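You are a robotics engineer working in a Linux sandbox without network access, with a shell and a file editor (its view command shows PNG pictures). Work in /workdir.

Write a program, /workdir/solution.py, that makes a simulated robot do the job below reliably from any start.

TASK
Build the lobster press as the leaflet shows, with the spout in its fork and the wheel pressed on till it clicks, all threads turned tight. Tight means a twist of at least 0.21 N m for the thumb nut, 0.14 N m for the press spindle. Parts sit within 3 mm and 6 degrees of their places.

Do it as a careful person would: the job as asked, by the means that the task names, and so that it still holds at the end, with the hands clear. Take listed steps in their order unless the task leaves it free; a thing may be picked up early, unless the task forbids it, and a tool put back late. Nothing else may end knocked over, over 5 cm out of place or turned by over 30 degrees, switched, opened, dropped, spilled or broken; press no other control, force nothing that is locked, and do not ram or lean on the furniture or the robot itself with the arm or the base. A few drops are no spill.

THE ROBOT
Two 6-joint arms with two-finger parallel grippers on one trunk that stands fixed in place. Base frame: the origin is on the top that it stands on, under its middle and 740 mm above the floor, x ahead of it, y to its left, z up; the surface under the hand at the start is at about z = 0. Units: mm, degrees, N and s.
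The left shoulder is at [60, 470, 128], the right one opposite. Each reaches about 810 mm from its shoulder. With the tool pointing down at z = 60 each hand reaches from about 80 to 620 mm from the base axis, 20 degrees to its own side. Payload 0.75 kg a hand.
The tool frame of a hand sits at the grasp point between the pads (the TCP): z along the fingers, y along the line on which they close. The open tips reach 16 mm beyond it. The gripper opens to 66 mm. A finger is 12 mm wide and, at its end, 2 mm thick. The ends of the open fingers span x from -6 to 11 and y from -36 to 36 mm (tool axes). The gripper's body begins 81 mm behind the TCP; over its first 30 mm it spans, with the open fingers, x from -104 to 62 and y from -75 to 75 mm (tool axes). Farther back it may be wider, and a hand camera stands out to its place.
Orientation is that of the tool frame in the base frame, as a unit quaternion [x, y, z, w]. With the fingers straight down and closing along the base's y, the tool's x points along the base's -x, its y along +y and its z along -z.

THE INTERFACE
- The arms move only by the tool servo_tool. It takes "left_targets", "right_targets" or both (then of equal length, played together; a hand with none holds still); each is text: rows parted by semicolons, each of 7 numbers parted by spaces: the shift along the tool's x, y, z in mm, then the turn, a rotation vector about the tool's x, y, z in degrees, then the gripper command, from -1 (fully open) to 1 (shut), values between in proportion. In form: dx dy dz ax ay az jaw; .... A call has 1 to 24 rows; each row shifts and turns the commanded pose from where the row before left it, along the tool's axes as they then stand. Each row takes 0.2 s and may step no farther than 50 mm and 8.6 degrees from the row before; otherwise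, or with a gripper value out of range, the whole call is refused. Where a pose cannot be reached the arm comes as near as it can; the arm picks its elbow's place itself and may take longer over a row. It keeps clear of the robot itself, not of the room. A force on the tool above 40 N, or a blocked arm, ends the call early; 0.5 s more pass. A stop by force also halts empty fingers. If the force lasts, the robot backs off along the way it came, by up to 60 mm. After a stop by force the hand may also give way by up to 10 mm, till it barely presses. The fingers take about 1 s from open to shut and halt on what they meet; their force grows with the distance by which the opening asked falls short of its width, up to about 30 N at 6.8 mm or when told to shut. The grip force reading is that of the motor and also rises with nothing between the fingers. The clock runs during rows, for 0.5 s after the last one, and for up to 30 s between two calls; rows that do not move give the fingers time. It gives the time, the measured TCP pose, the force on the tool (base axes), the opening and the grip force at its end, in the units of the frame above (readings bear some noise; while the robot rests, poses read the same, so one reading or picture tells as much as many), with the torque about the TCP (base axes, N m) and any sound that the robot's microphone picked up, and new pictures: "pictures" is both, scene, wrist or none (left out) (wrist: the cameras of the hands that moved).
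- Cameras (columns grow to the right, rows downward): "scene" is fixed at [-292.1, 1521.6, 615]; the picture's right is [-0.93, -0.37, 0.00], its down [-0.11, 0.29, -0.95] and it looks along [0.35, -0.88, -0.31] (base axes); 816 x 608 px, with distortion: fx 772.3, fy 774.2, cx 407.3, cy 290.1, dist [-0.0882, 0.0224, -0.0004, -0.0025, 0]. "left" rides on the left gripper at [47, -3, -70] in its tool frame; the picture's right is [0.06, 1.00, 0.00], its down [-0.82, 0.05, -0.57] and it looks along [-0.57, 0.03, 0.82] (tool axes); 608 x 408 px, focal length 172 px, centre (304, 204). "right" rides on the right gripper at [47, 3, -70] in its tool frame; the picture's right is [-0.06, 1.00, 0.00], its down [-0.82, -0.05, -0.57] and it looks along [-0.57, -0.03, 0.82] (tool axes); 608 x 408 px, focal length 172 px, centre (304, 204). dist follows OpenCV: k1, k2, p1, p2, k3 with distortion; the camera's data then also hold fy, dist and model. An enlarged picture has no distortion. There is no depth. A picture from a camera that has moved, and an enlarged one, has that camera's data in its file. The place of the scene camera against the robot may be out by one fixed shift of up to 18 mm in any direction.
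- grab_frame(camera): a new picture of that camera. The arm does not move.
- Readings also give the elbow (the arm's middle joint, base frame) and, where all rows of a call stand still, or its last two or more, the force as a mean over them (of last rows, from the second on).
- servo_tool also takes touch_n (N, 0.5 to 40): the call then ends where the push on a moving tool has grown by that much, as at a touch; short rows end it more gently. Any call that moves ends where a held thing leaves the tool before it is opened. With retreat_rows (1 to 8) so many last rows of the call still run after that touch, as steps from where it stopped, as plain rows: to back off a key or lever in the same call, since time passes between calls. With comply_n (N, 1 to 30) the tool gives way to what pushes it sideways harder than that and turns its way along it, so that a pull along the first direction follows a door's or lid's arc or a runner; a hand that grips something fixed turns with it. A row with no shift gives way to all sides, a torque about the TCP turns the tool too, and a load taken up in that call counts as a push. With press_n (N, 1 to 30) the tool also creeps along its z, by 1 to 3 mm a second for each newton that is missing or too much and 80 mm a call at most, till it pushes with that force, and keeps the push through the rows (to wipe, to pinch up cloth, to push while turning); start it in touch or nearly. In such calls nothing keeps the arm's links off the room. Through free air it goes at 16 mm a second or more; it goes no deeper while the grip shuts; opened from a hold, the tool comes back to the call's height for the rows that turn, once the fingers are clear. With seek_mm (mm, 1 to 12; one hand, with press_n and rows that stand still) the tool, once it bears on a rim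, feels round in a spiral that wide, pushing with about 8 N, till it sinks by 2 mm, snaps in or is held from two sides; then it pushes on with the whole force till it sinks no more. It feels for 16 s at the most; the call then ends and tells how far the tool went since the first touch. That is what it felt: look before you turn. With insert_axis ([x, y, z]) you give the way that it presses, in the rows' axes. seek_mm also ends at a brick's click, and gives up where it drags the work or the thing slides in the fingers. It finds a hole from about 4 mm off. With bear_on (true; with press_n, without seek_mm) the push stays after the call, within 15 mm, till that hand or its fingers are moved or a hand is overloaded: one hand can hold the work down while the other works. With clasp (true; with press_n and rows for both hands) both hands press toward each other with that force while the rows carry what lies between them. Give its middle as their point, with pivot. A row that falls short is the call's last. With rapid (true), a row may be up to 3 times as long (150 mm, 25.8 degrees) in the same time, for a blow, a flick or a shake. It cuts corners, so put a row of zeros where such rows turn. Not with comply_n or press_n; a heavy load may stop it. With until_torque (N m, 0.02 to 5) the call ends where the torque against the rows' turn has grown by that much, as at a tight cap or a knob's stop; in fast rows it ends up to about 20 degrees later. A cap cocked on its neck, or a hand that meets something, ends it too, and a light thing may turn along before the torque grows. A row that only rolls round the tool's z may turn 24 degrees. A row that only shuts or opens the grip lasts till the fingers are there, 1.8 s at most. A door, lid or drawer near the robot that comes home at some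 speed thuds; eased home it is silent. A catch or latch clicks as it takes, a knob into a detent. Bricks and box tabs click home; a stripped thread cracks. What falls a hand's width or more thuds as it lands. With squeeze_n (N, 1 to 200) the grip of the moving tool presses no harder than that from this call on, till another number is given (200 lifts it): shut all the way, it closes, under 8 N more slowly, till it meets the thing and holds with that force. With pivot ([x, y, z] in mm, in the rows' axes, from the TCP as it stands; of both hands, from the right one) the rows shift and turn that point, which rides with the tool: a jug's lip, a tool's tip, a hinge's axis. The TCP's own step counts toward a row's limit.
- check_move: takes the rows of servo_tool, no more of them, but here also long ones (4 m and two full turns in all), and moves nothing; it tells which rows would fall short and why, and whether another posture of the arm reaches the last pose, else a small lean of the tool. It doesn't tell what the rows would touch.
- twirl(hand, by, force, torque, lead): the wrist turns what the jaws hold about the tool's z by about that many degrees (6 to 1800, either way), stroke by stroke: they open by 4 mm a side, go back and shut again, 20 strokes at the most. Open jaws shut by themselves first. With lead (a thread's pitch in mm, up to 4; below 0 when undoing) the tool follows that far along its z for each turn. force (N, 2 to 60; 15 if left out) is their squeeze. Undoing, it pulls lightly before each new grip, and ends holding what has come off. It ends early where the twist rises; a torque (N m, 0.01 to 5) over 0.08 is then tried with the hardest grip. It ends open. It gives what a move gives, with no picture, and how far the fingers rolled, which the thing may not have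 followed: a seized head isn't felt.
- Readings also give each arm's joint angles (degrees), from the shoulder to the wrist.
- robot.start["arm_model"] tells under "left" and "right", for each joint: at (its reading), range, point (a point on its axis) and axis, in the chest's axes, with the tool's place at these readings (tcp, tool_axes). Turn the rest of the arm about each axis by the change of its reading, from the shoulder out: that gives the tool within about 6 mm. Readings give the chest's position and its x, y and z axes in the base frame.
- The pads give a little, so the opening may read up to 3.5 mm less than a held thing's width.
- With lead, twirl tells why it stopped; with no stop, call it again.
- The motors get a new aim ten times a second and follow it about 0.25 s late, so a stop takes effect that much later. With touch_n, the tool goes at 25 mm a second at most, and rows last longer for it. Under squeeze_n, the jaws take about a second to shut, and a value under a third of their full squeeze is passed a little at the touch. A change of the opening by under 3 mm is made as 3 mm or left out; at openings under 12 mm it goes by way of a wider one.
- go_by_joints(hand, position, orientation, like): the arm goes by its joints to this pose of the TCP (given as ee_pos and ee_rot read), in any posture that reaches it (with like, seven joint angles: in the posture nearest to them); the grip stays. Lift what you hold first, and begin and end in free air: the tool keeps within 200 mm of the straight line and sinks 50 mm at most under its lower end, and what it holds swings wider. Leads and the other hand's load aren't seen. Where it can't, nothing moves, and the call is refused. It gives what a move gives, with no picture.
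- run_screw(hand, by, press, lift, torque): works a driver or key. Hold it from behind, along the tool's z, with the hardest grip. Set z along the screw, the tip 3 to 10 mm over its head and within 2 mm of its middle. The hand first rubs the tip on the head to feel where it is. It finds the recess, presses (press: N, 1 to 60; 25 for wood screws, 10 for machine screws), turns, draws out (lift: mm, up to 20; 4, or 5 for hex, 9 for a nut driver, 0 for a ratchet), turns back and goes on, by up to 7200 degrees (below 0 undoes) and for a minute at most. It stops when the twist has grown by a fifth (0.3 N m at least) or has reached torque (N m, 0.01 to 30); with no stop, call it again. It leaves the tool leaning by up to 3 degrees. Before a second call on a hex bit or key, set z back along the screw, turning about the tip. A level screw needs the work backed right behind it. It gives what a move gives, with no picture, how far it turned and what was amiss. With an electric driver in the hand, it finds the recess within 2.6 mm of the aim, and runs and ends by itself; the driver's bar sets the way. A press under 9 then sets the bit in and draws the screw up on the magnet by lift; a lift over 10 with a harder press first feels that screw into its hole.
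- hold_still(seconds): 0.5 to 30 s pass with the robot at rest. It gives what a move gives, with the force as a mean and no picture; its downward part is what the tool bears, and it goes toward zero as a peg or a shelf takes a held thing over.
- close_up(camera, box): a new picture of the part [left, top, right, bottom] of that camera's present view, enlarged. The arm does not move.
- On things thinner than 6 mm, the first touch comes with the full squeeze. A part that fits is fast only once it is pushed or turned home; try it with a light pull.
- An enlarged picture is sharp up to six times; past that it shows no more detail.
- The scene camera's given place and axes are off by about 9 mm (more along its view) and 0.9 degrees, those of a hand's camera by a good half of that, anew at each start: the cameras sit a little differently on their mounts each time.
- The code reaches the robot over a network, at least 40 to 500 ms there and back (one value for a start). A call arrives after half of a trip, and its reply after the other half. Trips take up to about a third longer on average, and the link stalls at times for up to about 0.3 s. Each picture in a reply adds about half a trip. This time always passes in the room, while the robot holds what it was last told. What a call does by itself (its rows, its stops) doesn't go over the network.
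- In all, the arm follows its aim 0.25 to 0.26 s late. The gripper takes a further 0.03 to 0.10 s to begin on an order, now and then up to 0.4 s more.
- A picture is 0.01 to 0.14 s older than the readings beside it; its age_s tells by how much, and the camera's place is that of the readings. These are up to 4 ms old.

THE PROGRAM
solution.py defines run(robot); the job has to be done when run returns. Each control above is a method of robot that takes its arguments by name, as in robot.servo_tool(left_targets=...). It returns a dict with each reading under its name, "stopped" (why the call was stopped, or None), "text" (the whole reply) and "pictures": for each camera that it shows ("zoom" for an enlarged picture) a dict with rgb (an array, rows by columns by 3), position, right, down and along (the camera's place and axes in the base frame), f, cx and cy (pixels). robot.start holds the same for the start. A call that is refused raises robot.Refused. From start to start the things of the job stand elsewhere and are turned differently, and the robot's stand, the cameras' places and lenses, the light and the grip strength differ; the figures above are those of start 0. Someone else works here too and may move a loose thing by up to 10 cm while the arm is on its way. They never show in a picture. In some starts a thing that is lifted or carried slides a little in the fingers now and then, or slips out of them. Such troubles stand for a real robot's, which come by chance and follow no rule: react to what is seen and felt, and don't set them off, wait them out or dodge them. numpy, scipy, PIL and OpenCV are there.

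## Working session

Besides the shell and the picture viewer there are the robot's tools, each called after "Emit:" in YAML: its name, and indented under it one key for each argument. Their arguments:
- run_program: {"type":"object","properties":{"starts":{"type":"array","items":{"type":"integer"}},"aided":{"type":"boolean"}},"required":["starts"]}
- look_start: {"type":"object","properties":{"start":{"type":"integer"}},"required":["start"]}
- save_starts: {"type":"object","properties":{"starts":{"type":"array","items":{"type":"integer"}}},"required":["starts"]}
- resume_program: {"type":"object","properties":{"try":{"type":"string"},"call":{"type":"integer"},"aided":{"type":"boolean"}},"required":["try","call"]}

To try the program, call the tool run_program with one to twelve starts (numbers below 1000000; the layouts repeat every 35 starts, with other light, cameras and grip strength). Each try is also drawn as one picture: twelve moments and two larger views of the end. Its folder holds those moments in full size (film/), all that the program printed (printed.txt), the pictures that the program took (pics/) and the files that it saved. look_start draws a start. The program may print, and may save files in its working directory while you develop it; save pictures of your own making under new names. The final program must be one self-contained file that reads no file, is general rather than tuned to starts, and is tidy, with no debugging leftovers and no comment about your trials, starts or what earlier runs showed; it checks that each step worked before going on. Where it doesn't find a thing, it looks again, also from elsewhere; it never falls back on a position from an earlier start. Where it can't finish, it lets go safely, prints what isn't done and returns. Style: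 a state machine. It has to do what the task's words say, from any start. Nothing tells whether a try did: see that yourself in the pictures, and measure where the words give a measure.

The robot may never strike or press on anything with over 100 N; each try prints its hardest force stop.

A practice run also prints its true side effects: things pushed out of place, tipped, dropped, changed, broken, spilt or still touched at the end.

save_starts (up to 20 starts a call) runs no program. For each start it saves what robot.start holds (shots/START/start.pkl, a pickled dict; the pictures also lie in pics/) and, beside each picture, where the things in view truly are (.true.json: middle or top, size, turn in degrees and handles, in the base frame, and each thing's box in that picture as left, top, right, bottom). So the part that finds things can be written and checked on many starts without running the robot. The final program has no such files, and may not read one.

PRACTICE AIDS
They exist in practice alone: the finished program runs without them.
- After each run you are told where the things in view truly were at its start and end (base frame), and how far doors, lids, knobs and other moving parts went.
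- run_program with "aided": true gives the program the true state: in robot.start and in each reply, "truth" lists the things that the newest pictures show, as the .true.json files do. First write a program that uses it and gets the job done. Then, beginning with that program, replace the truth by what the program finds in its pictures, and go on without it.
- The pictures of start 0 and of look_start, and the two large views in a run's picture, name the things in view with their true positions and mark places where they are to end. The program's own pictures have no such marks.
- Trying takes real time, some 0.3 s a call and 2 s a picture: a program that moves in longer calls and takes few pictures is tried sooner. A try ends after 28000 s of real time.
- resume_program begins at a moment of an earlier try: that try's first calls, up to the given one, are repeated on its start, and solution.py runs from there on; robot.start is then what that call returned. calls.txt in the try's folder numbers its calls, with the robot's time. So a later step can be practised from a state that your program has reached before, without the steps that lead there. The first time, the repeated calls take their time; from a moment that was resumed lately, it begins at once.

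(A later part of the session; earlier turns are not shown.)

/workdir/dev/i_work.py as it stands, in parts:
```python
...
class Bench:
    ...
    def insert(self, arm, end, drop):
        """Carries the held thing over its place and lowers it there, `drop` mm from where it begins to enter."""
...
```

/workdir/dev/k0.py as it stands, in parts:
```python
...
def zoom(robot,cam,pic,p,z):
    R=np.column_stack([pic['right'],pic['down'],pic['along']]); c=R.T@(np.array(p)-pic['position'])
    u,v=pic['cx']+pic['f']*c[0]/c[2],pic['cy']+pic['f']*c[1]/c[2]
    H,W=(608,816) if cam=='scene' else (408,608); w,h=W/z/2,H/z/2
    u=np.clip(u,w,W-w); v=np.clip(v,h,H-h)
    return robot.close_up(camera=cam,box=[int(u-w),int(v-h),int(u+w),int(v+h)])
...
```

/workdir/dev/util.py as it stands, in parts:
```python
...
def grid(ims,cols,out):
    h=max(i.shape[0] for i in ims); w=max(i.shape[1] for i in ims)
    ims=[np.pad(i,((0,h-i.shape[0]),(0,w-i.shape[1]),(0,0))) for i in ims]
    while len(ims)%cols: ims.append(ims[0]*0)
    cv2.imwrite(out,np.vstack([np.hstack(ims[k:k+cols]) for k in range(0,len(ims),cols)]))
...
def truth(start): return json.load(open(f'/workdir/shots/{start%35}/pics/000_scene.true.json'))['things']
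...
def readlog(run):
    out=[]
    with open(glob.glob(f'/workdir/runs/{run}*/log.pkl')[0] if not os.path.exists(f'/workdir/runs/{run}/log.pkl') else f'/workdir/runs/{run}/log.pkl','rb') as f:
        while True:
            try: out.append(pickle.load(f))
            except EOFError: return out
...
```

```bash
cd /workdir/dev && cat f_calib.py g_find.py h_grip.py i_work.py
```

```text
from e_room import *


# ------------------------------------------------------------------ calibration

def brass(tone):
    """How yellow these logarithmic colours are."""
    return np.minimum(tone[..., 0], tone[..., 1] + 0.15) - tone[..., 2]


def rotated(R, information, pull):
    """Information and pull about a nudge, in other axes."""
    both = np.kron(np.eye(2), R)
    return both @ information @ both.T, both @ pull


class Calibration:
    """Finds the joints' offsets and the cameras' mounts from pictures of the fingers and of the press base."""

    OFFSETS = np.radians([1.5, 0.8, 0.8, 2.0, 2.0, 2.0])

    def __init__(self, arms, base):
        self.arms, self.base, self.views, self.mounts = arms, base, [], {}

    def find_mount(self, arm, view):
        """Sets the camera's mount by where the fingers show in its picture."""
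        view.camera, view.screens = arm.told_mount, []
        shifts = np.array(box(*[np.arange(-18, 18.1, 2)] * 3))
        model = finger_edges(arm.width)
        start = pose(shifts[sweep(view, model, np.eye(4), shifts, 2).argmax()])
        fit = refine([view], model, start, belief(6, 0.5), expected=np.eye(4))
        if fit.share < 0.5:
            raise Trouble(f"the {arm.name} camera does not show the fingers")
        arm.mount = inverse(fit.T) @ arm.told_mount
        self.mounts[arm] = inverse(fit.T), 0.3 * fit.information + belief(6, 0.5)

    def add(self, view, reach, yaws):
        """Looks for the base in a new view, so far round its supposed place; tells whether it showed."""
        poses = [self.base.T @ upright((0, 0, 0), yaw) for yaw in yaws]
        step = 4 if reach < 60 else 8
        fit = search(view, BASE.model, poses, lattice(reach, step), step, belief(12, 3), keep=3 if reach < 60 else 6)
        if fit.share < 0.5 or fit.count < 100:
            return False
        prongs = np.array([(x, -56, 38) for x in (-10.5, 10.5)])
        turned = fit.T @ upright((0, 0, 0), 180)
        shine = [brass(view.sample(view.tone, view.pixels(apply(T, prongs))[None])).mean() for T in (fit.T, turned)]
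        if reach >= 60 and shine[1] > shine[0]:
            fit = refine([view], BASE.model, turned, belief(12, 3), spreads=(3, 2, 1.5, 1.2))
        if not self.views:
            self.base.T = upright(fit.T[:3, 3] * [1, 1, 0], heading(fit.T[:3, 0]))
        self.record(view, fit)
        self.views.append(view)
        self.solve()
        return True

    def record(self, view, fit):
        """Keeps the base's pose before the camera, and how sure it is, given the camera's own small jitter."""
        view.base = inverse(view.camera) @ fit.T
        information, pull = rotated(view.camera[:3, :3].T, 0.25 * fit.information, 0.25 * fit.pull)
        arm = np.eye(6)
        arm[:3, 3:] = np.cross(view.base[:3, 3], np.eye(3))
        damping = np.linalg.inv(np.eye(6) + information @ arm @ np.linalg.inv(belief(0.3, 0.06)) @ arm.T)
        view.information, view.pull, view.share = damping @ information, damping @ pull, fit.share

    def polish(self):
        """Measures all views again from the present solution."""
        for spreads in ((4, 2.5, 1.5, 1.2), (2, 1.2)):
            for view in self.views:
                self.record(view, refine([view], BASE.model, self.base.T, belief(3, 0.7), spreads=spreads))
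            self.solve()

    def solve(self):
        for _ in range(4):
            size = 12 * len(self.arms) + 3
            H, g = np.diag(np.full(size, 1e-6)), np.zeros(size)
            for i, arm in enumerate(self.arms):
                joints, mount = slice(12 * i, 12 * i + 6), slice(12 * i + 6, 12 * i + 12)
                found, information = self.mounts[arm]
                H[joints, joints] += np.diag(self.OFFSETS ** -2)
                g[joints] -= arm.offsets * self.OFFSETS ** -2
                H[mount, mount] += information
                g[mount] += information @ gap(arm.mount @ inverse(arm.told_mount), found)
            for view in self.views:
                i = self.arms.index(view.arm)
                columns = np.r_[12 * i:12 * i + 12, size - 3:size]
                miss = self.miss(view, np.zeros(15))
                J = np.column_stack([self.miss(view, d) - miss for d in 1e-5 * np.eye(15)]) / 1e-5
                H[np.ix_(columns, columns)] += J.T @ view.information @ J
                g[columns] += J.T @ (view.pull - view.information @ miss)
            d = np.linalg.solve(H, g)
            for i, arm in enumerate(self.arms):
                arm.offsets, arm.mount, base = self.changed(arm, np.r_[d[12 * i:12 * i + 12], d[-3:]])
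            self.base.T = base
        for view in self.views:
            view.arm.place(view)

    def changed(self, arm, d):
        mount = nudged(arm.mount @ inverse(arm.told_mount), d[6:12]) @ arm.told_mount
        return arm.offsets + d[:6], mount, nudged(self.base.T, np.r_[d[12:14], 0, 0, 0, d[14]])

    def miss(self, view, d):
        offsets, mount, base = self.changed(view.arm, d)
        return gap(view.base, inverse(view.arm.linkage.forward(view.read + offsets) @ mount) @ base)
from f_calib import *


# ------------------------------------------------------------------ finding things

def grade(views, kind, T, others):
    """How well the pictures bear out a thing at this pose, by its edges and its colour: from 0 to 1."""
    clear, colours, whole = [], [], 1
    for view in views:
        _, _, pixels, normals = view.outline(kind.model, T, others)
        if len(pixels) > 3:
            strength = view.contrast(pixels, normals, 7)
            edge, around = strength[:, 6:9].max(1), strength[:, [0, 1, 2, 3, 4, 10, 11, 12, 13, 14]].mean(1)
            clear.append(np.maximum(edge - 0.8 * around - 0.01, 0) / (edge + 0.03))
            inside = view.sample(view.tone, (pixels - 2.5 * normals)[None])[0]
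            colours.append(inside[:, 0] - inside[:, 2])
            whole = max(whole, len(view.outline(kind.model, T, whole=True)[0]))
    if not clear:
        return 0.0
    clear, colours = np.concatenate(clear), np.concatenate(colours)
    fitting = np.mean((colours > kind.warmth[0]) & (colours < kind.warmth[1]))
    return float(clear.sum() / max(len(clear), 0.6 * whole) * min(fitting / 0.7, 1))


def candidates(view, kind, rests, region, step):
    """Scores and poses at which the picture's edges suggest the thing, the best one for each tile and heading."""
    tile = max(140.0, 1.5 * kind.size)
    counts = np.ceil((region[1] - region[0]) / tile).astype(int)
    size = (region[1] - region[0]) / counts
    shifts = lattice(size.max() / 2, step)
    shifts = shifts[(np.abs(shifts[:, :2]) < size / 2 + step).all(1)]
    found = []
    for index in np.ndindex(*counts):
        centre = np.r_[region[0] + size * (np.array(index) + 0.5), TRAY_FLOOR * (kind.size < 150)]
        seen = shifts[view.inside(view.pixels(centre + shifts + UP * kind.middle[2] / 2), -kind.size / 4)]
        for T in rests if len(seen) else ():
            T = shifted(T, centre)
            scores = sweep(view, kind.model, T, seen, step, 80)
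            for _ in range(2):
                found.append((scores.max(), shifted(T, seen[scores.argmax()]), view))
                scores = np.where(np.linalg.norm(seen - seen[scores.argmax()], axis=1) < 20, -1, scores)
    return found


def hunt(views, kind, tilts, region, others, prior, keep=6):
    """The best grade and pose of a thing of this kind within a region (lowest and highest x and y)."""
    step, region = np.clip(kind.size / 16, 4, 10), np.array(region, float)
    found = [c for view in views for c in candidates(view, kind, kind.rests(tilts), region, step)]
    tried, best = [], (0.0, None)
    for _, T, view in sorted(found, key=lambda c: -c[0]):
        if any(np.linalg.norm(gap(T, U) * [1, 1, 1, *[kind.size] * 3]) < 3 * step for U in tried):
            continue
        tried.append(T)
        width = np.clip(step * view.f / view.local(T[:3, 3])[2], 3, 10)
        near = refine([view], kind.model, T, prior, others, np.geomspace(width, 2, 4)).T
        near = refine(views, kind.model, near, prior, others, (5, 3, 2, 1.5), expected=T).T
        best = max(best, (grade(views, kind, near, others), near), key=lambda option: option[0])
        if len(tried) == keep:
            break
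    return best


def explain(views, thing):
    """Takes a found thing's edges out of the search for the others."""
    for view in views:
        edge_maps(view)
        view.clear &= ~view.covered([(thing.kind.model, thing.T)])
from g_find import *


# ------------------------------------------------------------------ choosing grips

PINCH = np.array([3.0, 0.0, 10.0])
BACK_OFF = 70.0
HOVER = 40.0


def pinching(point, R, depth=0.0):
    """The tool's pose with these axes that pinches at a point, reaching `depth` mm further past it."""
    return pose(point - R @ (PINCH - depth * UP), R)


class Grips:
    """The ways to hold a kind of thing: tool poses in its frame, and how little each is liked."""

    def __init__(self, options, width, opening, turns):
        self.poses, self.costs = (np.array(column) for column in zip(*options))
        self.width, self.opening = width, opening
        self.turns = np.array([upright((0, 0, 0), yaw) for yaw in turns])


def rim_grips(radius, height, places, turns):
    options = [(pinching(radius * level(a) + height * UP, facing(a + side, lean)), (lean / 25) ** 2)
               for a in places for side in (-90, 90) for lean in (0, -12, 12, -24, 24)]
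    return Grips(options, 3.0, 24.0, turns)


def round_grips(width, heights, leans, turns=range(0, 360, 15), yaws=(0,), opening=None):
    """Grips across a round body; heights and leans map to their costs."""
    options = [(pinching(height * UP, facing(yaw, lean)), heights[height] + leans[lean] + (wrap(2 * yaw) / 120) ** 2)
               for height in heights for lean in leans for yaw in yaws]
    return Grips(options, width, opening or width + 18.0, turns)


def leaning(most, step, scale):
    return {lean: (lean / scale) ** 2 for lean in range(-most, most + 1, step)}


GRIPS = {
    POT: rim_grips(44.5, 42, [a for a in range(0, 360, 15) if abs(a - 90) > 25], (0,)),
    BASKET: rim_grips(40, 69, (0,), range(0, 360, 15)),
    PLUNGER: round_grips(22, {26: 0}, leaning(30, 10, 25)),
    COLUMN: round_grips(19, {100: 0, 85: 0.2}, {s * a: ((a - 50) / 40) ** 2 for a in range(35, 80, 10) for s in (1, -1)}),
    YOKE: round_grips(39.6, {11: 0}, leaning(40, 10, 35), (0, 180), range(-45, 46, 15), 56.0),
    NUT: round_grips(27.2, {9: 0}, leaning(40, 10, 30)),
    SPINDLE: round_grips(30, {57: 0}, leaning(110, 10, 90)),
    WHEEL: round_grips(23.6, {25: 0}, leaning(20, 10, 15), range(0, 360, 30)),
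}


class Plan:
    """Which arm takes a thing by which grip (the tool's pose in its frame), and at which pose it is to end."""

    def __init__(self, cost, arm, grip, end):
        self.cost, self.arm, self.grip, self.end = cost, arm, grip, end


def backed(T, distance):
    return T @ pose((0, 0, -distance))


def lifted(T, height):
    return pose(UP * height) @ T


def effort(room, arm, poses, opening, rise, skip):
    """The cost of coming to these tool poses along the fingers and of going so far up from them."""
    flat = poses.reshape(-1, 4, 4)
    joints = arm.linkage.solve(np.array([flat, backed(flat, BACK_OFF / 2), backed(flat, BACK_OFF), lifted(flat, rise)]))
    cost = arm.linkage.strain(joints).max(0)
    cost[np.abs(joints - joints[0]).max((0, 2)) > 1.3] = np.inf
    for q, margin in zip(joints, (0.0, 3.0, 6.0)):
        able = np.flatnonzero(np.isfinite(cost))
        if len(able):
            gaps = room.gaps(arm, q[able], opening, skip) - margin
            crowding = 0.25 * (np.maximum(1 - gaps / 10, 0) ** 2).sum(1)
            cost[able] += np.where(gaps.min(1) > 0.7, crowding, np.inf)
    return cost.reshape(poses.shape[:-2])


def plans(room, thing, start, lift, ends, drop):
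    """For each arm, the best way to carry a thing from a pose to one of several others, if there is any."""
    grips, found = GRIPS[thing.kind], []
    held = grips.turns[None] @ grips.poses[:, None]
    goals = (np.array(ends)[:, None] @ grips.turns).reshape(-1, 4, 4)
    for arm in room.arms:
        taking = effort(room, arm, start @ held, grips.opening, lift, (thing,))
        able = np.flatnonzero(np.isfinite(taking).any(1))
        if len(able):
            leaving = effort(room, arm, goals @ grips.poses[able, None], grips.opening, drop + HOVER, (thing,))
            costs = grips.costs[able] + taking[able].min(1) + leaving.min(1)
            k = costs.argmin()
            turn_in = taking[able[k]].argmin()
            end = goals[leaving[k].argmin()] @ inverse(grips.turns[turn_in])
            found.append(Plan(costs[k], arm, held[able[k], turn_in], end))
    return sorted((plan for plan in found if np.isfinite(plan.cost)), key=lambda plan: plan.cost)
from h_grip import *


# ------------------------------------------------------------------ taking and setting down

class Hold:
    """A thing in the fingers, with its pose in the tool's frame."""

    def __init__(self, thing, T):
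        self.thing, self.T = thing, T


def pivoted(T, point, R):
    return pose(point - R @ point, R) @ T


class Bench:
    """The two arms and all that is known of the counter."""

    def __init__(self, robot):
        self.arms = [Arm(robot, name) for name in ("left", "right")]
        self.room = Room(self.arms)
        self.base = Thing(BASE, upright((300, 70, 0)))
        self.built = [self.base]

    def screens(self, *skip):
        """The posed models that may stand between a camera and what it looks at."""
        return [(t.kind.model, t.T) for t in self.room.things if t not in skip and t.kind not in (TRAY, DRAINER)]

    def floor(self, point):
        """The height of what bears a thing at this point."""
        on_tray = any(t.kind in (TRAY, DRAINER) and t.distance(point * [1, 1, 0]) < 0.5 for t in self.room.things)
        return TRAY_FLOOR * on_tray

    def use(self, arm):
        """Parks the other arm at its own side."""
        for other in self.arms:
            rest = pose(other.linkage.shoulder * [1, 0.95, 0] + [290, 0, 280], facing(0))
            if other is not arm and np.linalg.norm(gap(other.tool, rest)[:3]) > 30:
                self.room.travel(other, rest)

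    def recheck(self, arm, thing):
        """Looks closely at a thing where it is thought to lie; tells whether it is there."""
        view, kind = arm.look(thing.middle + 1.25 * (thing.skin - thing.middle)), thing.kind
        start, prior = thing.T, belief(8, 4, 6, 3)
        if kind in (POT, BASKET, PLUNGER, COLUMN, NUT) and angle(start[:3, 2], UP) < 6:
            start = upright((*start[:2, 3], self.floor(start[:3, 3])), heading(start[:3, 0]))
            prior = belief(8, 0.3, 6, 0.6)
        yaws = (-6, 0, 6) if kind.period or angle(start[:3, 2], UP) > 45 else (0,)
        poses = [pivoted(start, thing.middle, about(UP, yaw)) for yaw in yaws]
        fit = search(view, kind.model, poses, lattice(12, 1.5), 1.5, prior, self.screens(thing))
        if grade([view], kind, fit.T, self.screens(thing)) < 0.25:
            return False
        thing.T = fit.T
        return True

    def take(self, thing, plan, lift):
        """Grips a thing as planned and lifts it."""
        arm, grips = plan.arm, GRIPS[thing.kind]
        self.use(arm)
        self.room.travel(arm, backed(thing.T @ plan.grip, BACK_OFF))
        for _ in range(3):
            if not self.recheck(arm, thing):
                raise Trouble(f"the {thing.kind.name} is not where it was")
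            goal = thing.T @ plan.grip
            if np.linalg.norm(gap(arm.tool, backed(goal, BACK_OFF))[:3]) < 8:
                break
            arm.go(backed(goal, BACK_OFF))
        arm.grip(grips.opening)
        arm.go(backed(goal, 28))
        arm.settle(backed(goal, 28), 1.5)
        arm.go(goal, touch_n=14)
        arm.settle(goal, 0.9, PINCH, 3)
        hold = Hold(thing, inverse(arm.tool) @ thing.T)
        arm.grip(0)
        if not grips.width - 6 < arm.width < grips.width + 3:
            raise Trouble(f"the fingers missed the {thing.kind.name}")
        arm.load = hold
        arm.go(lifted(arm.tool, lift), 15)
        self.inspect(arm)

    def inspect(self, arm):
        """Finds how the held thing sits in the fingers."""
        hold = arm.load
        model, T = hold.thing.kind.model, arm.tool @ hold.T
        view = arm.look(apply(T, hold.thing.kind.skin))
        poses = [view.tool @ pivoted(hold.T, PINCH, turn(np.radians([a, b, 0])))
                 for a in (-6, -3, 0, 3, 6) for b in (-8, -4, 0, 4, 8)]
        shifts = lattice(4, 1, view.tool[:3, 0], view.tool[:3, 2])
        fit = search(view, model, poses, shifts, 1.5, belief(3, 4))
        if fit.share < 0.35:
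            raise Trouble(f"the {hold.thing.kind.name} does not show in the fingers")
        hold.T, hold.thing.T = inverse(view.tool) @ fit.T, fit.T

    def sight(self, arm, points):
        """Looks at these points of the press; gives the shift from where the press is known to where it shows."""
        view = arm.look(points)
        held = [(arm.load.thing.kind.model, view.tool @ arm.load.T)] if arm.load else []
        centre = pose(points.mean(0))
        group = Group(self.built, centre)
        fit = search(view, group, [centre], lattice(6, 1.5), 1.5, belief(3, 0.3, 0.5, 1.0), held)
        if fit.share < 0.35:
            raise Trouble("the press does not show where it stood")
        return fit.T @ inverse(centre)

    def lower(self, arm, goal, touch=9.0):
        """Goes down to a little below a pose; gives how far above that pose the hand has ended."""
        for _ in range(4):
            before = arm.tool[2, 3]
            stop = arm.go(lifted(goal, -2.5), 12, free=False, touch_n=touch)
            left = arm.tool[2, 3] - goal[2, 3]
            if not stop or left < 1.5 or before - arm.tool[2, 3] < 1.5:
                break
        return left

    def insert(self, arm, end, drop):
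        """Carries the held thing over its place and lowers it there, `drop` mm from where it begins to enter."""
        hold = arm.load
        self.room.travel(arm, lifted(end @ inverse(hold.T), drop + HOVER), 36)
        self.inspect(arm)
        mouth = apply(lifted(end, drop), hold.thing.kind.corners * [1, 1, 0] + np.array(box(*[(-22, 22)] * 3)))
        goal = self.sight(arm, mouth) @ end @ inverse(hold.T)
        arm.go(lifted(goal, drop + 6))
        arm.settle(lifted(goal, drop + 6), 0.6, hold.T[:3, 3], 6)
        return self.lower(arm, goal)

    def release(self, arm):
        """Opens the fingers and draws them back."""
        thing = arm.load.thing
        thing.T, arm.load = arm.tool @ arm.load.T, None
        arm.grip(GRIPS[thing.kind].opening)
        arm.go(backed(arm.tool, BACK_OFF), 20)
        arm.grip(66)
```

```bash
cd /workdir/dev && cat rec.py hooks.py truthroom.py e7.py e5.py fake.py calls.py fits.py util.py b.sh mk.py
```

```text
import pickle, time, sys, traceback
np.set_printoptions(precision=2, suppress=True, linewidth=200)
LOG=open('dev.txt','w') if __name__!='x' else None
def say(*a): print(*a,file=LOG); LOG.flush()
class Rec:
    def __init__(s,robot):
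        s.tag=''; s.r=robot; s.start=robot.start; s.Refused=robot.Refused; s.n=0; s.t=0; s.f=open('log.pkl','wb'); s.put('start',{},robot.start)
    def put(s,n,k,r):
        d={k:v for k,v in r.items() if k!='pictures'}; s.t=r.get('time',s.t)
        d['pictures']={c:{a:(b if a!='rgb' else cv2.imencode('.png',np.asarray(b))[1].tobytes()) for a,b in p.items()} for c,p in r.get('pictures',{}).items()}; d['real']=time.time(); d['tag']=s.tag
        pickle.dump((n,k,d),s.f); s.f.flush()
        if r.get('truth'): s.truth=r['truth']
        if r.get('stopped'): say('   #',s.n,'STOP',r['stopped'][:150])
    def __getattr__(s,n):
        if n.startswith('_') or n=='truth': raise AttributeError(n)
        def f(**k):
            r=getattr(s.r,n)(**k); s.n+=1; s.put(n,k,r); return r
        return f
import os, glob
START=int(os.getcwd().split('start')[-1]) if 'start' in os.getcwd() else int(sys.argv[1]) if len(sys.argv)>1 and sys.argv[1].isdigit() else 0
def _ids():
    return {id(v):k for k,v in globals().items() if isinstance(v,(Kind,Grips))}
def checkpoint(robot,obj,name):
    ids=_ids()
    class P(pickle.Pickler):
        def persistent_id(s,o):
            if o is robot: return 'robot'
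            if isinstance(o,type) and o.__name__ in CLASSES: return 'class:'+o.__name__
            return ids.get(id(o))
        def reducer_override(s,o):
            if type(o).__name__ in CLASSES and not isinstance(o,type) and id(o) not in ids:
                d={k:v for k,v in o.__dict__.items() if k not in ('reply','maps')}
                return (object.__new__,(type(o),),d)
            return NotImplemented
    with open(f'state_{robot.t:.2f}.pkl','wb') as f: P(f).dump(obj)
    say(f'== CHECKPOINT {name} call {robot.n} t {robot.t:.1f}')
def restore(robot):
    g=G
    class U(pickle.Unpickler):
        def persistent_load(s,p): return robot if p=='robot' else g[p.split(':')[-1]]
    files=glob.glob(f'/workdir/runs/*_start{START}/state_*.pkl'); t=robot.start['time']
    if t<1: return None
    best=min(files,key=lambda f:(round(abs(float(f.split('_')[-1][:-4])-t),1),-os.path.getmtime(f))); say('restore',best,t)
    return U(open(best,'rb')).load()
G=globals()
CLASSES={k for k,v in list(G.items()) if isinstance(v,type) and v.__module__==Arm.__module__}
def sixs(d): return '['+' '.join(f'{v:.1f}' for v in np.r_[d[:3],np.degrees(d[3:])])+']'
def trace(cls,name,after=None):
    f=getattr(cls,name)
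    def g(*a,**k):
        try: r=f(*a,**k)
        except Trouble as e: say('  !',name,e); raise
        if after: after(r,*a,**k)
        return r
    setattr(cls,name,g)
def wrapfn(name,after):
    f=G[name]
    def g(*a,**k):
        r=f(*a,**k); after(r,*a,**k); return r
    G[name]=g
LAST={}
def overlay(view,model,T,others,name):
    im=view.rgb[:,:,::-1].copy(); _,_,px,nr=view.outline(model,T,others)
    for p in px: cv2.circle(im,(int(p[0]*16),int(p[1]*16)),14,(0,255,0),-1,cv2.LINE_AA,4)
    cv2.putText(im,name,(3,16),0,0.55,(0,255,255),2); os.makedirs('fit',exist_ok=True); cv2.imwrite(f'fit/{name.split()[0]}.jpg',im)
def hook(robot):
    def srch(fit,view,model,poses,shifts,step,prior,others=(),keep=3):
        LAST['fit']=fit; name=sys._getframe(2).f_code.co_name
        if name!='add':
            overlay(view,model,fit.T,others,f'{robot.n:03d} {name} {fit.share:.2f}/{fit.count}')
            with open('fits.pkl','ab') as f: pickle.dump(dict(n=robot.n,name=name,T=fit.T,camera=view.camera,tool=view.tool,width=view.arm.width,kind=next((k.name for k in GRIPS if k.model is model),'group')),f)
    wrapfn('search',srch)
    wrapfn('grade',lambda g,*a:LAST.update(grade=g))
    def tr(th):
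        c=[t for t in getattr(robot,'truth',[]) if isinstance(t,dict) and NAME.get(t['name']) is th.kind]
        if not c: return ''
        t=min(c,key=lambda t:np.linalg.norm(th.middle-t['centre'])); return f"true-est {np.array(t['centre'])-th.middle} tilt {t['tilt']} (est {angle(th.T[:3,2],UP):.1f})"
    fs=lambda:f"share {LAST['fit'].share:.2f}/{LAST['fit'].count}"
    trace(Bench,'recheck',lambda r,b,a,th:say(f'  #{robot.n} recheck',th.kind.name,r,fs(),f"grade {LAST['grade']:.2f}",tr(th)))
    def insp(r,b,a):
        h=a.load; old=LAST.get('hold'); LAST['hold']=h.T
        say(f'  #{robot.n} inspect w {a.width:.1f} F {a.force}',fs(),'moved',sixs(gap(old,h.T)),'pinch',apply(h.T,apply(inverse(old),PINCH))-PINCH,tr(h.thing))
    f=Bench.inspect
    def g(b,a): LAST['hold']=a.load.T; return f(b,a)
    Bench.inspect=g; trace(Bench,'inspect',insp)
    trace(Bench,'sight',lambda r,b,a,p:say(f'  #{robot.n} sight',fs(),sixs(np.r_[apply(r,p.mean(0))-p.mean(0),turn_of(r[:3,:3])])))
    trace(Bench,'lower',lambda r,b,a,goal,**k:say(f'  #{robot.n} lower left {r:.1f}',sixs(gap(goal,a.tool)),'F',a.force,'w',a.width))
    trace(Arm,'settle',lambda r,a,T,*x,**k:say(f'  #{robot.n} settle',sixs(gap(T,a.tool)),'F',a.force))
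    LAST['tr']=tr
def calibrate(robot,b):
    L,R=b.arms; room=b.room; cal=Calibration(b.arms,b.base)
    guard=Thing(Kind('g',[],[cuboid((130,600),(-400,450),(0,184)),cuboid((590,700),(-400,450),(0,270))]),np.eye(4)); room.things.append(guard)
    for a in b.arms:
        cal.find_mount(a,a.view(robot.start['pictures'][a.name])); a.go(shifted(a.tool,UP*max(0,270-a.tool[2,3])))
    for a in b.arms:
        b.use(a)
        for i,(d,yaw,lean,roll) in enumerate([(400,0,20,0),(330,55,32,-45),(330,-55,32,45),(350,0,50,0),(310,0,12,150),(310,0,20,-100)]):
            p=b.base.T[:3,3]+UP*40; T=room.vantage(a,p,d,yaw,lean,roll)
            if T is None: say('no vantage',a.name,i); continue
            room.travel(a,T); robot.tag='cal'; first=not cal.views
            v=a.look(p+np.array(box((-190,190),(-190,190),(0,))) if first else b.base.skin)
            if not cal.add(v,150 if first else 44,range(0,180,6) if first else range(-8,9,4)): say('cal view failed',a.name,i)
    cal.polish(); room.things.remove(guard); room.things.append(b.base); robot.tag=''
    for a in b.arms: say(a.name,np.degrees(a.offsets),gap(a.told_mount,a.mount)*[1,1,1,57,57,57])
NAME={'lobster press leaflet':LEAFLET,'pot tray':TRAY,'peg drainer':DRAINER,'juice pot':POT,'shell basket':BASKET,'plunger':PLUNGER,'hand wheel':WHEEL,'column':COLUMN,'yoke':YOKE,'press spindle':SPINDLE,'thumb nut':NUT,'press base':BASE}
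def true_things(start):
    import json
    out=[]
    for t in json.load(open(f'/workdir/shots/{start%35}/pics/000_scene.true.json'))['things']:
        k=NAME.get(t['name'])
        if k is None: continue
        R=about(UP,t['yaw']); c=np.array(t['centre'])
        if k is SPINDLE and t['tilt']>45: R=SPIN.get(start%35,1)
        if k is SPINDLE and t['tilt']>45: R=about(UP,t['yaw']+90*R)@about((0,1,0),t['tilt'])
        T=pose(c-R@k.middle,R)
        if k in (BASE,TRAY,DRAINER,LEAFLET): T[:3,3]=[*c[:2],0]
        out.append(Thing(k,T))
    return out
SPIN={}
STEPS=[(POT,(0,0,20),12,25),(BASKET,(0,0,23),59,25),(PLUNGER,(0,0,86),21,25),(COLUMN,(85,0,20),164,120),(COLUMN,(-85,0,20),164,120),(YOKE,(0,0,155),29,25),(NUT,(85,0,169),15,25)]
def run(robot):
    robot=Rec(robot); hook(robot); st=restore(robot)
    b,first=st; L,R=b.arms
    for i,(k,p,drop,lift) in list(enumerate(STEPS))[first:]:
        checkpoint(robot,(b,i),k.name); robot.tag=k.name
        seat=b.base.T@pose(p); opts=[(pl.cost,pl,t) for t in b.room.things if t.kind is k and t not in b.built for pl in plans(b.room,t,t.T,lift,[seat],drop)]
        c,pl,t=min(opts,key=lambda o:o[0]); z=(pl.end@pl.grip)[:3,:3]; say(f"{k.name} {pl.arm.name} {c:.1f} lean {angle(z[:,2],-UP)*-np.sign(z[2,0]-1e-6):.0f}")
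        a=pl.arm
        b.take(t,pl,lift)
        if k is COLUMN: a.look()
        left=b.insert(a,pl.end,drop); a.look(t.skin+(pl.end-t.T)[:3,3]); b.release(a)
        v=a.look(t.skin); fit=search(v,k.model,[t.T],lattice(6,1.5),1.5,belief(4,2,4,3),b.screens(t)); t.T=fit.T
        say(f'  #{robot.n} placed {fit.share:.2f}',sixs(gap(pl.end,t.T)),LAST['tr'](t)); b.built.append(t)
    checkpoint(robot,(b,len(STEPS)),'end')
def run(robot):
    robot=Rec(robot); arms=[Arm(robot,n) for n in ('left','right')]; L,R=arms; room=Room(arms)
    base=Thing(BASE,upright((300,70,0))); cal=Calibration(arms,base)
    guard=Thing(Kind('g',[],[cuboid((130,600),(-400,450),(0,184)),cuboid((590,700),(-400,450),(0,270))]),np.eye(4)); room.things.append(guard)
    for a in arms:
        cal.find_mount(a,a.view(robot.start['pictures'][a.name])); a.go(shifted(a.tool,UP*max(0,270-a.tool[2,3])))
    rest={a:pose((330,s*470,280),facing(0)) for a,s in zip(arms,(1,-1))}
    room.travel(R,rest[R])
    for a in arms:
        for i,(d,yaw,lean,roll) in enumerate([(400,0,20,0),(330,55,32,-45),(330,-55,32,45),(350,0,50,0),(310,0,12,150),(310,0,20,-100)]):
            p=base.T[:3,3]+UP*40; T=room.vantage(a,p,d,yaw,lean,roll)
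            if T is None: say('no vantage',a.name,i); continue
            room.travel(a,T); e=gap(a.tool,T); robot.tag='cal'
            first=not cal.views
            v=a.look(p+np.array(box((-190,190),(-190,190),(0,))) if first else base.skin)
            t=time.time(); ok=cal.add(v,150 if first else 44,range(0,180,6) if first else range(-8,9,4))
            say(a.name,i,'t',robot.t,'err',e[:3],ok,getattr(v,'share',0),np.degrees(a.offsets),base.T[:3,3],heading(base.T[:3,0]),time.time()-t)
        robot.tag='survey'
        y=310 if a is L else -200
        for x,lean in (((290,0),(430,10)) if a is L else ((260,0),(400,5),(540,25))):
            p=np.array([x,y,10.]); o=heading(p-a.linkage.shoulder)
            room.travel(a,room.vantage(a,p,350,-o,lean,0)); a.look(p+np.array(box((-90,90),(-190,190),(0,))))
        robot.tag='side'
        for dy in (-70,70):
            p=np.array([370,y+dy,10.]); o=heading(p-a.linkage.shoulder)
            room.travel(a,room.vantage(a,p,350,-o+(-90 if a is L else 90),8,0)); a.look(p+np.array(box((-190,190),(-90,90),(0,))))
        robot.tag='leaflet'
        p=np.array([580,150 if a is L else -50,70.]); o=heading(p-a.linkage.shoulder)
        room.travel(a,room.vantage(a,p,400,-o*.5,40,0)); a.look()
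        room.travel(a,rest[a])
    robot.tag='scene'; robot.close_up(camera='scene',box=[150,130,550,430])
    cal.polish()
    for a in arms: say(a.name,np.degrees(a.offsets),gap(a.told_mount,a.mount)*[1,1,1,57,57,57])
    for v in cal.views: say(v.arm.name,v.share,gap(base.T,v.camera@v.base)*[1,1,1,57,57,57])
    pickle.dump(dict(base=base.T,**{a.name:(a.offsets,a.mount) for a in arms}),open('cal.pkl','wb'))
    print(base.T[:3,3],heading(base.T[:3,0]))
"""kinematic stand-in robot, for catching coding errors: python3 dev/fake.py START"""
import sys,os,pickle,numpy as np
from scipy.spatial.transform import Rotation as Ro
sys.path.insert(0,'/workdir/dev'); import a_geom as g, b_kin as bk
class Fake:
    class Refused(Exception): pass
    def __init__(s,n):
        s.start=pickle.load(open(f'/workdir/shots/{n}/start.pkl','rb')); s.t=0; s.st=dict(s.start)
        s.k={h:bk.Linkage(s.start['arm_model'][h],np.array([0,0,128.])) for h in('left','right')}; s.T={h:k.forward(k.first) for h,k in s.k.items()}
        cam=lambda p:g.pose(p['position'],np.column_stack([p['right'],p['down'],p['along']]))
        s.m={h:g.inverse(s.T[h])@cam(s.start['pictures'][h]) for h in s.k}; s.q={h:k.first for h,k in s.k.items()}
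    def servo_tool(s,**k):
        for h in s.k:
            if h+'_targets' in k:
                rows=k[h+'_targets'].split(';'); assert len(rows)<=24
                for r in rows:
                    v=np.array(r.split(),float); assert np.linalg.norm(v[:3])<=50 and (np.linalg.norm(v[3:6])<=8.6 or (abs(v[3:5]).max()<1e-9 and abs(v[5])<=24)) and abs(v[6])<=1,v
                    s.T[h]=s.T[h]@g.pose(v[:3],g.turn(np.radians(v[3:6]))); s.t+=.2; a=s.k[h].solve(s.T[h]); P=np.radians([0.14, 0.66, 0.44, 0.18, 0.2, 0.24]); s.q[h]=np.clip(s.q[h],a-P,a+P)
                T=s.k[h].forward(s.q[h]); j=np.zeros(7); j[s.k[h].JOINTS]=np.degrees(s.q[h]*s.k[h].signs)
                s.st.update({h+'_ee_pos':T[:3,3],h+'_ee_rot':Ro.from_matrix(T[:3,:3]).as_quat(),h+'_joint angles':j,h+'_gripper_width':max(33*(1-v[6]),getattr(s,'w',0))})
        s.t+=.75; return dict(s.st,time=s.t,stopped=None,text="",pictures={})
    def pic(s,h):
        C=s.k[h].forward(s.q[h])@s.m[h]; return dict(s.start['pictures'][h],position=C[:3,3],right=C[:3,0],down=C[:3,1],along=C[:3,2])
    def grab_frame(s,camera): return dict(pictures={camera:s.pic(camera)})
    def close_up(s,camera,box): return dict(pictures={"zoom":s.pic(camera if camera!="scene" else "left")})
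if __name__=='__main__':
    os.makedirs('/tmp/fake',exist_ok=True); os.chdir('/tmp/fake'); sys.path.insert(0,'/workdir'); import solution as S
    S.search=lambda view,model,poses,*a,**k: S.Fit(poses[len(poses)//2],.9,200,np.zeros((6,6)),np.zeros(6)); S.grade=lambda *a:.6; S.Calibration.add=lambda *a:True
    fk=Fake(int(sys.argv[1])); tt=S.Bench.take
    def take(b,thing,*a): fk.w=S.GRIPS[thing.kind].width; return tt(b,thing,*a)
    S.Bench.take=take; pol=S.Calibration.polish
    def polish(c): c.base.T=[t for t in S.true_things(S.START) if t.kind is S.BASE][0].T
    S.Calibration.polish=polish
    S.run(fk); print(open('dev.txt').read())
import sys; sys.path.insert(0,'/workdir/dev')
from util import *
log=readlog(sys.argv[1]); a,b=map(int,sys.argv[2].split('-')); std=('time','left_','right_','chest','hardest','stops so far','left joints','right joints')
for i,(n,k,r) in enumerate(log):
    if a<=i<=b:
        h='left' if 'left_targets' in k or k.get('hand')=='left' else 'right'
        if n in('close_up','grab_frame'): print(i,n,[ (t['name'],t['centre'],t['tilt']) for t in r.get('truth',[]) if len(sys.argv)>3 and sys.argv[3] in t['name']]); continue
        rows=len(k.get(h+'_targets','').split(';')); o={x:y for x,y in k.items() if 'targets' not in x}
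        print(i,n[:5],h[0],rows,o or '',f"t{r['time']:.1f}",r[h+'_ee_pos'],'w',r[h+'_gripper_width'],'g',r[h+'_grip_force'],'F',r[h+'_contact_force'],'M',r[h+'_wrist_torque'],' / '.join(l[:230] for l in r['text'].split('\n') if not l.startswith(std)))
import sys,glob; sys.path.insert(0,'/workdir/dev')
from util import *
run,cols,sc=sys.argv[1],int(sys.argv[2]),float(sys.argv[3]); sel=sys.argv[4:]
F=sorted(glob.glob(f'/workdir/runs/{run}/fit/*.jpg')); n=lambda f:int(os.path.basename(f)[:3])
F=[f for f in F if not sel or str(n(f)) in sel or any('-' in s and int(s.split('-')[0])<=n(f)<=int(s.split('-')[1]) for s in sel)]
grid([cv2.resize(cv2.imread(f),None,fx=sc,fy=sc,interpolation=cv2.INTER_AREA if sc<1 else cv2.INTER_CUBIC) for f in F],cols,'/workdir/v/a.png')
import json, glob, pickle, sys, os
sys.path.insert(0,'/workdir/dev')
from a_geom import *
np.set_printoptions(precision=2, suppress=True, linewidth=200)
def load(run,n,kind='*'):
    f=sorted(glob.glob(f'/workdir/runs/{run}/pics/{n:03d}_{kind}.png'))[0]; p=json.load(open(f[:-3]+'json')); p['rgb']=cv2.imread(f)[:,:,::-1]
    R=Rotation.from_matrix(np.column_stack([p['right'],p['down'],p['along']])).as_matrix()
    v=View(p,pose(p['position'],R)); v.n=n; return v
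def draw(v,items,sc=1.0,img=None,col=(0,255,0),r=0.8):
    im=cv2.resize(v.rgb[:,:,::-1],None,fx=sc,fy=sc,interpolation=cv2.INTER_CUBIC).copy() if img is None else img
    for m,T in items:
        _,_,px,nr=v.outline(m,T,items)
        for p,n in zip(px,nr):
            t=np.array([-n[1],n[0]])*1.2; a=((p+.5)*sc-.5+t)*16; b=((p+.5)*sc-.5-t)*16
            cv2.line(im,tuple(int(x) for x in a),tuple(int(x) for x in b),col,1,cv2.LINE_AA,4)
    return im
def grid(ims,cols,out):
    h=max(i.shape[0] for i in ims); w=max(i.shape[1] for i in ims)
    ims=[np.pad(i,((0,h-i.shape[0]),(0,w-i.shape[1]),(0,0))) for i in ims]
    while len(ims)%cols: ims.append(ims[0]*0)
    cv2.imwrite(out,np.vstack([np.hstack(ims[k:k+cols]) for k in range(0,len(ims),cols)]))
def label(im,t): cv2.putText(im,str(t),(3,16),0,0.55,(0,255,255),2); return im
def truth(start): return json.load(open(f'/workdir/shots/{start%35}/pics/000_scene.true.json'))['things']
from c_arm import *
CAM=pickle.load(open('/workdir/dev/cam.pkl','rb'))
def mount(v,h,w=66.):
    keep=v.camera; v.camera=CAM[h]; m=finger_edges(w); g=np.arange(-18,18.1,2.); sh=np.array([(a,b,c) for a in g for b in g for c in g])
    T=pose(sh[sweep(v,m,np.eye(4),sh,2).argmax()])
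    f=refine([v],m,T,belief(6,.5),expected=np.eye(4)); v.camera=keep
    return inverse(f.T)@CAM[h],f
def runviews(run):
    """hand views with nominal camera, tool reading, true mount"""
    log=pickle.load(open(f'/workdir/runs/{run}/log.pkl','rb')); M={h:mount(load(run,0,h),h)[0] for h in CAM}
    files=[os.path.basename(f) for f in sorted(glob.glob(f'/workdir/runs/{run}/pics/*.png'))]; files=[f for f in files if not f.startswith('000')]
    out=[]; last=log[0][2]; i=0
    for n,k,r in log[1:]:
        if 'left_ee_pos' in r: last=r
        if r['pictures']:
            f=files[i]; i+=1; h=k.get('camera')
            if h in CAM:
                v=load(run,int(f[:3])); v.h=h; v.tag=r['tag']; v.r=last; v.w=last[h+'_gripper_width']
                v.tool=pose(last[h+'_ee_pos'],v.camera[:3,:3]@CAM[h][:3,:3].T); v.mount=M[h]; v.camera=v.tool@M[h]; v.screens=[(finger_screen(v.w),v.tool)]; out.append(v)
    return out
def locate(v,m,T,reach=40,prior=None,others=()):
    x,y=v.camera[:3,0],v.camera[:3,1]
    best=None
    for yaw in (-4,0,4):
        T1=nudged(T,np.r_[0,0,0,0,0,np.radians(yaw)]); sh=lattice(reach,3,x,y); s=sweep(v,m,T1,sh,3,others)
        if best is None or s.max()>best[0]: best=s.max(),nudged(T1,np.r_[sh[s.argmax()],0,0,0])
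    return refine([v],m,best[1],belief(15,4) if prior is None else prior,others,spreads=(10,7,5,3,2,1.5,1.2))
def readlog(run):
    out=[]
    with open(glob.glob(f'/workdir/runs/{run}*/log.pkl')[0] if not os.path.exists(f'/workdir/runs/{run}/log.pkl') else f'/workdir/runs/{run}/log.pkl','rb') as f:
        while True:
            try: out.append(pickle.load(f))
            except EOFError: return out
def pics(log,tag=None):
    out=[]
    for i,(n,k,r) in enumerate(log):
        for c,p in r['pictures'].items():
            if tag is None or r['tag']==tag:
                p=dict(p); p['rgb']=cv2.imdecode(np.frombuffer(p['rgb'],np.uint8),1); p['call']=i; p['cam']=k.get('camera',c); p['tag']=r['tag']; out.append(p)
    return out
def survey_views(run,tags=('survey','side','leaflet')):
    log=readlog(run); start=dict(log[0][2]); cal=pickle.load(open(f'/workdir/runs/{run}/cal.pkl','rb'))
    class Rb: pass
    rb=Rb(); rb.start=start; arms={n:Arm(rb,n) for n in ('left','right')}
    for n,a in arms.items(): a.offsets,a.mount=cal[n]
    out=[]
    for p in pics(log):
        if p['tag'] in tags and p['cam'] in arms:
            v=arms[p['cam']].view(p); v.tag=p['tag']; v.call=p['call']; out.append(v)
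    return out,cal['base'],arms
def ortho(v,T,z,xr,yr,s=2):
    X,Y=np.meshgrid(np.arange(*xr,1/s),np.arange(yr[1],yr[0],-1/s)); P=apply(T,np.stack([X,Y,0*X+z],-1))
    im=v.sample(v.rgb[:,:,::-1].copy(),v.pixels(P)); im[~v.inside(v.pixels(P))]=0
    for x in range(-1000,1000,50):
        cv2.line(im,(int((x-xr[0])*s),0),(int((x-xr[0])*s),8),(0,0,255)); cv2.line(im,(0,int((yr[1]-x)*s)),(8,int((yr[1]-x)*s)),(0,0,255))
    return im
def tpose(t):
    return upright((*t['centre'][:2],0),t['yaw'])
#!/bin/bash
cd /workdir; python3 dev/mk.py $(ls dev/[a-z]_*.py | grep -v '/t_' | sed 's/dev\///; s/\.py//') rec truthroom hooks $@ && python3 -m pyflakes solution.py 2>/dev/null | grep -v "imported but unused\|redefinition"; python3 -c "import ast;ast.parse(open('/workdir/solution.py').read())"
import sys,re
# usage: mk.py part part ... -> solution.py
out=[]
for p in sys.argv[1:]:
    t=open(f'/workdir/dev/{p}.py').read()
    t=re.sub(r'(?m)^from [a-z]_\w+ import \*\n','',t)
    out.append(t.strip('\n'))
open('/workdir/solution.py','w').write('\n\n\n'.join(out)+'\n')
```

View /workdir/runs/014_start19/pics/145_left.png

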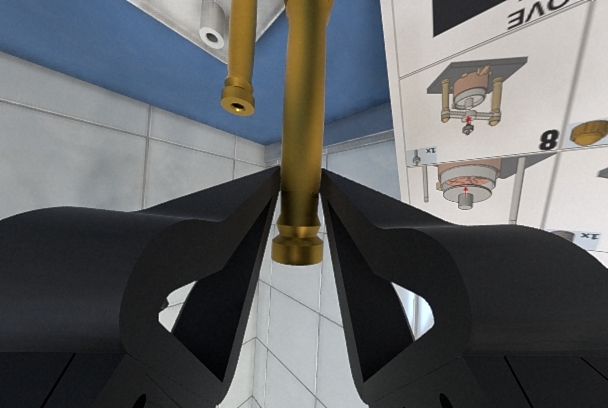

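View /workdir/runs/014_start19/film/11_183s.png

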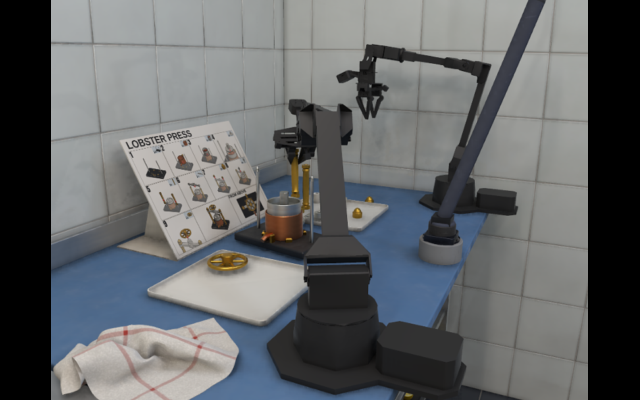

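```bash
cd /workdir && python3 - <<'E'
import sys; sys.path.insert(0,'/workdir/dev')
from util import *
log=readlog('014_start19')
n,k,r=log[12]; print(k['left_targets'].replace(';','\n')[:600]); print(r['text'][:1500])
for i in (0,3,10,11,12):
    print(i,[(t['name'],t['centre'],t['yaw'],t['size']) for t in log[i][2].get('truth',[]) if t['name'] in('peg drainer','column')])
print([ (t['name'],t['centre'],t['size']) for t in truth(19)])
E
cat runs/014_start19/printed.txt | tail -5
python3 -c "
import sys; sys.path.insert(0,'/workdir/dev')
from util import *
grid([cv2.imread(f) for f in sorted(glob.glob('/workdir/runs/014_start19/pics/*zoom.png'))],2,'/workdir/v/a.png')"
```

```text
-7.7303 2.0479 -20.4619 0.0707 0.1396 -0.0113 1.0000
-13.8087 3.0189 -31.0891 0.0482 0.0117 0.0209 1.0000
-13.8095 2.9439 -31.0826 0.0620 0.0137 0.0297 1.0000
-19.3209 2.4436 -34.9367 0.2549 -0.8304 -0.1279 1.0000
-14.0209 2.7761 -31.0643 0.0782 0.0129 0.0489 1.0000
19.0815 10.2462 -1.1487 2.0934 5.6923 4.2153 1.0000
18.2355 5.7717 -2.8346 3.5917 4.9112 4.8038 1.0000
17.8999 2.0637 -4.1559 4.4245 4.0923 4.8871 1.0000
16.9926 -1.5227 -5.3796 5.0681 3.1324 4.9814 1.0000
15.5426 -4.8653 -6.4640 5.4954 2.0836 5.0846 1.0000
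13.6130 -7.8506 -7.3783 5.6970 1.0031 5.1950 1.0000
11.2951 -10.3873 -8.105
time: 182.5
left_ee_pos: [443.3, -94.8, 169.3]
left_ee_rot: [0.337, 0.87, -0.13, 0.336]
left_contact_force: [-1.3, 3.8, -3.4]
left_wrist_torque: [0.06, 0.09, 0.0]
left_gripper_width: 20.1
left_grip_force: 33.4
left_joint angles: [59.1, 44.7, 0.0, 42.0, -13.9, 53.2, 20.9]
left_elbow: [190.0, 253.1, 300.0]
right_ee_pos: [346.4, -446.2, 274.5]
right_ee_rot: [0.011, 1.0, 0.007, -0.004]
right_contact_force: [0.4, 0.0, -1.3]
right_wrist_torque: [0.01, -0.01, 0.01]
right_gripper_width: 66.0
right_grip_force: 0.1
right_joint angles: [4.1, -12.9, 0.0, 95.1, 0.9, 98.1, 5.4]
right_elbow: [50.9, -471.0, 434.1]
left joints allow a turn about the tool's z of: [190.0, -150.0]
chest position: [-0.1, 0.2, 127.9]
chest axes: [[1.0, 0.0001, 0.0], [-0.0001, 1.0, 0.0], [0.0, 0.0, 1.0]]
stops so far: 1, the hardest at 40 N
stopped in row 5 (left hand): the force on the tool passed its limit at 40 N (the readings are from after the stop); the commanded pose is now the measured one
0 [('column', [453.0, -125.0, 72.0], -90.0, [25.0, 25.0, 135.0]), ('column', [453.0, -200.0, 72.0], -90.0, [25.0, 25.0, 135.0]), ('peg drainer', [363.0, -200.0, 17.0], -90.0, [250.0, 270.0, 34.0])]
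3 [('column', [453.0, -125.0, 72.0], -90.0, [25.0, 25.0, 135.0]), ('column', [453.0, -200.0, 72.0], -90.0, [25.0, 25.0, 135.0]), ('peg drainer', [363.0, -200.0, 17.0], -90.0, [250.0, 270.0, 34.0])]
10 [('column', [452.0, -126.0, 172.0], -90.0, [25.0, 25.0, 135.0]), ('column', [453.0, -200.0, 72.0], -90.0, [25.0, 25.0, 135.0]), ('peg drainer', [363.0, -200.0, 17.0], -90.0, [250.0, 270.0, 34.0])]
11 [('column', [452.0, -126.0, 173.0], -90.0, [25.0, 25.0, 135.0]), ('column', [453.0, -200.0, 72.0], -90.0, [25.0, 25.0, 135.0]), ('peg drainer', [363.0, -200.0, 17.0], -90.0, [250.0, 270.0, 34.0])]
12 [('column', [436.0, -99.0, 136.0], -90.0, [25.0, 25.0, 135.0]), ('column', [453.0, -200.0, 72.0], -90.0, [25.0, 25.0, 135.0]), ('peg drainer', [363.0, -200.0, 17.0], -90.0, [250.0, 270.0, 34.0])]
[('press base', [370.0, 83.0, 92.0], [220.0, 132.0, 184.0]), ('juice pot', [295.0, 391.0, 35.0], [92.0, 156.0, 62.0]), ('shell basket', [263.0, 274.0, 46.0], [83.0, 83.0, 84.0]), ('plunger', [421.0, 396.0, 25.0], [74.0, 74.0, 42.0]), ('column', [453.0, -125.0, 72.0], [25.0, 25.0, 135.0]), ('column', [453.0, -200.0, 72.0], [25.0, 25.0, 135.0]), ('yoke', [368.0, -200.0, 25.0], [198.0, 38.0, 22.0]), ('thumb nut', [282.0, -190.0, 18.0], [28.0, 27.0, 28.0]), ('thumb nut', [299.0, -339.0, 14.0], [28.0, 27.0, 28.0]), ('press spindle', [396.0, -65.0, 17.0], [30.0, 30.0, 80.0]), ('hand wheel', [401.0, 278.0, 19.0], [93.0, 93.0, 30.0]), ('peg drainer', [363.0, -200.0, 17.0], [250.0, 270.0, 34.0]), ('pot tray', [333.0, 336.0, 8.0], [250.0, 270.0, 16.0]), ('lobster press leaflet', [621.0, 85.0, 133.0], [420.0, 193.0, 265.0])]
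    self.room.travel(arm, lifted(end @ inverse(hold.T), drop + HOVER), 36)
    ~~~~~~~~~~~~~~~~^^^^^^^^^^^^^^^^^^^^^^^^^^^^^^^^^^^^^^^^^^^^^^^^^^^^^^
  File "solution.py", line 996, in travel
    raise Trouble(f"the {arm.name} arm was stopped on its way: {stop}")
<run_path>.Trouble: the left arm was stopped on its way: stopped in row 5 (left hand): the force on the tool passed its limit at 40 N (the readings are from after the stop); the commanded pose is now the measured one
```

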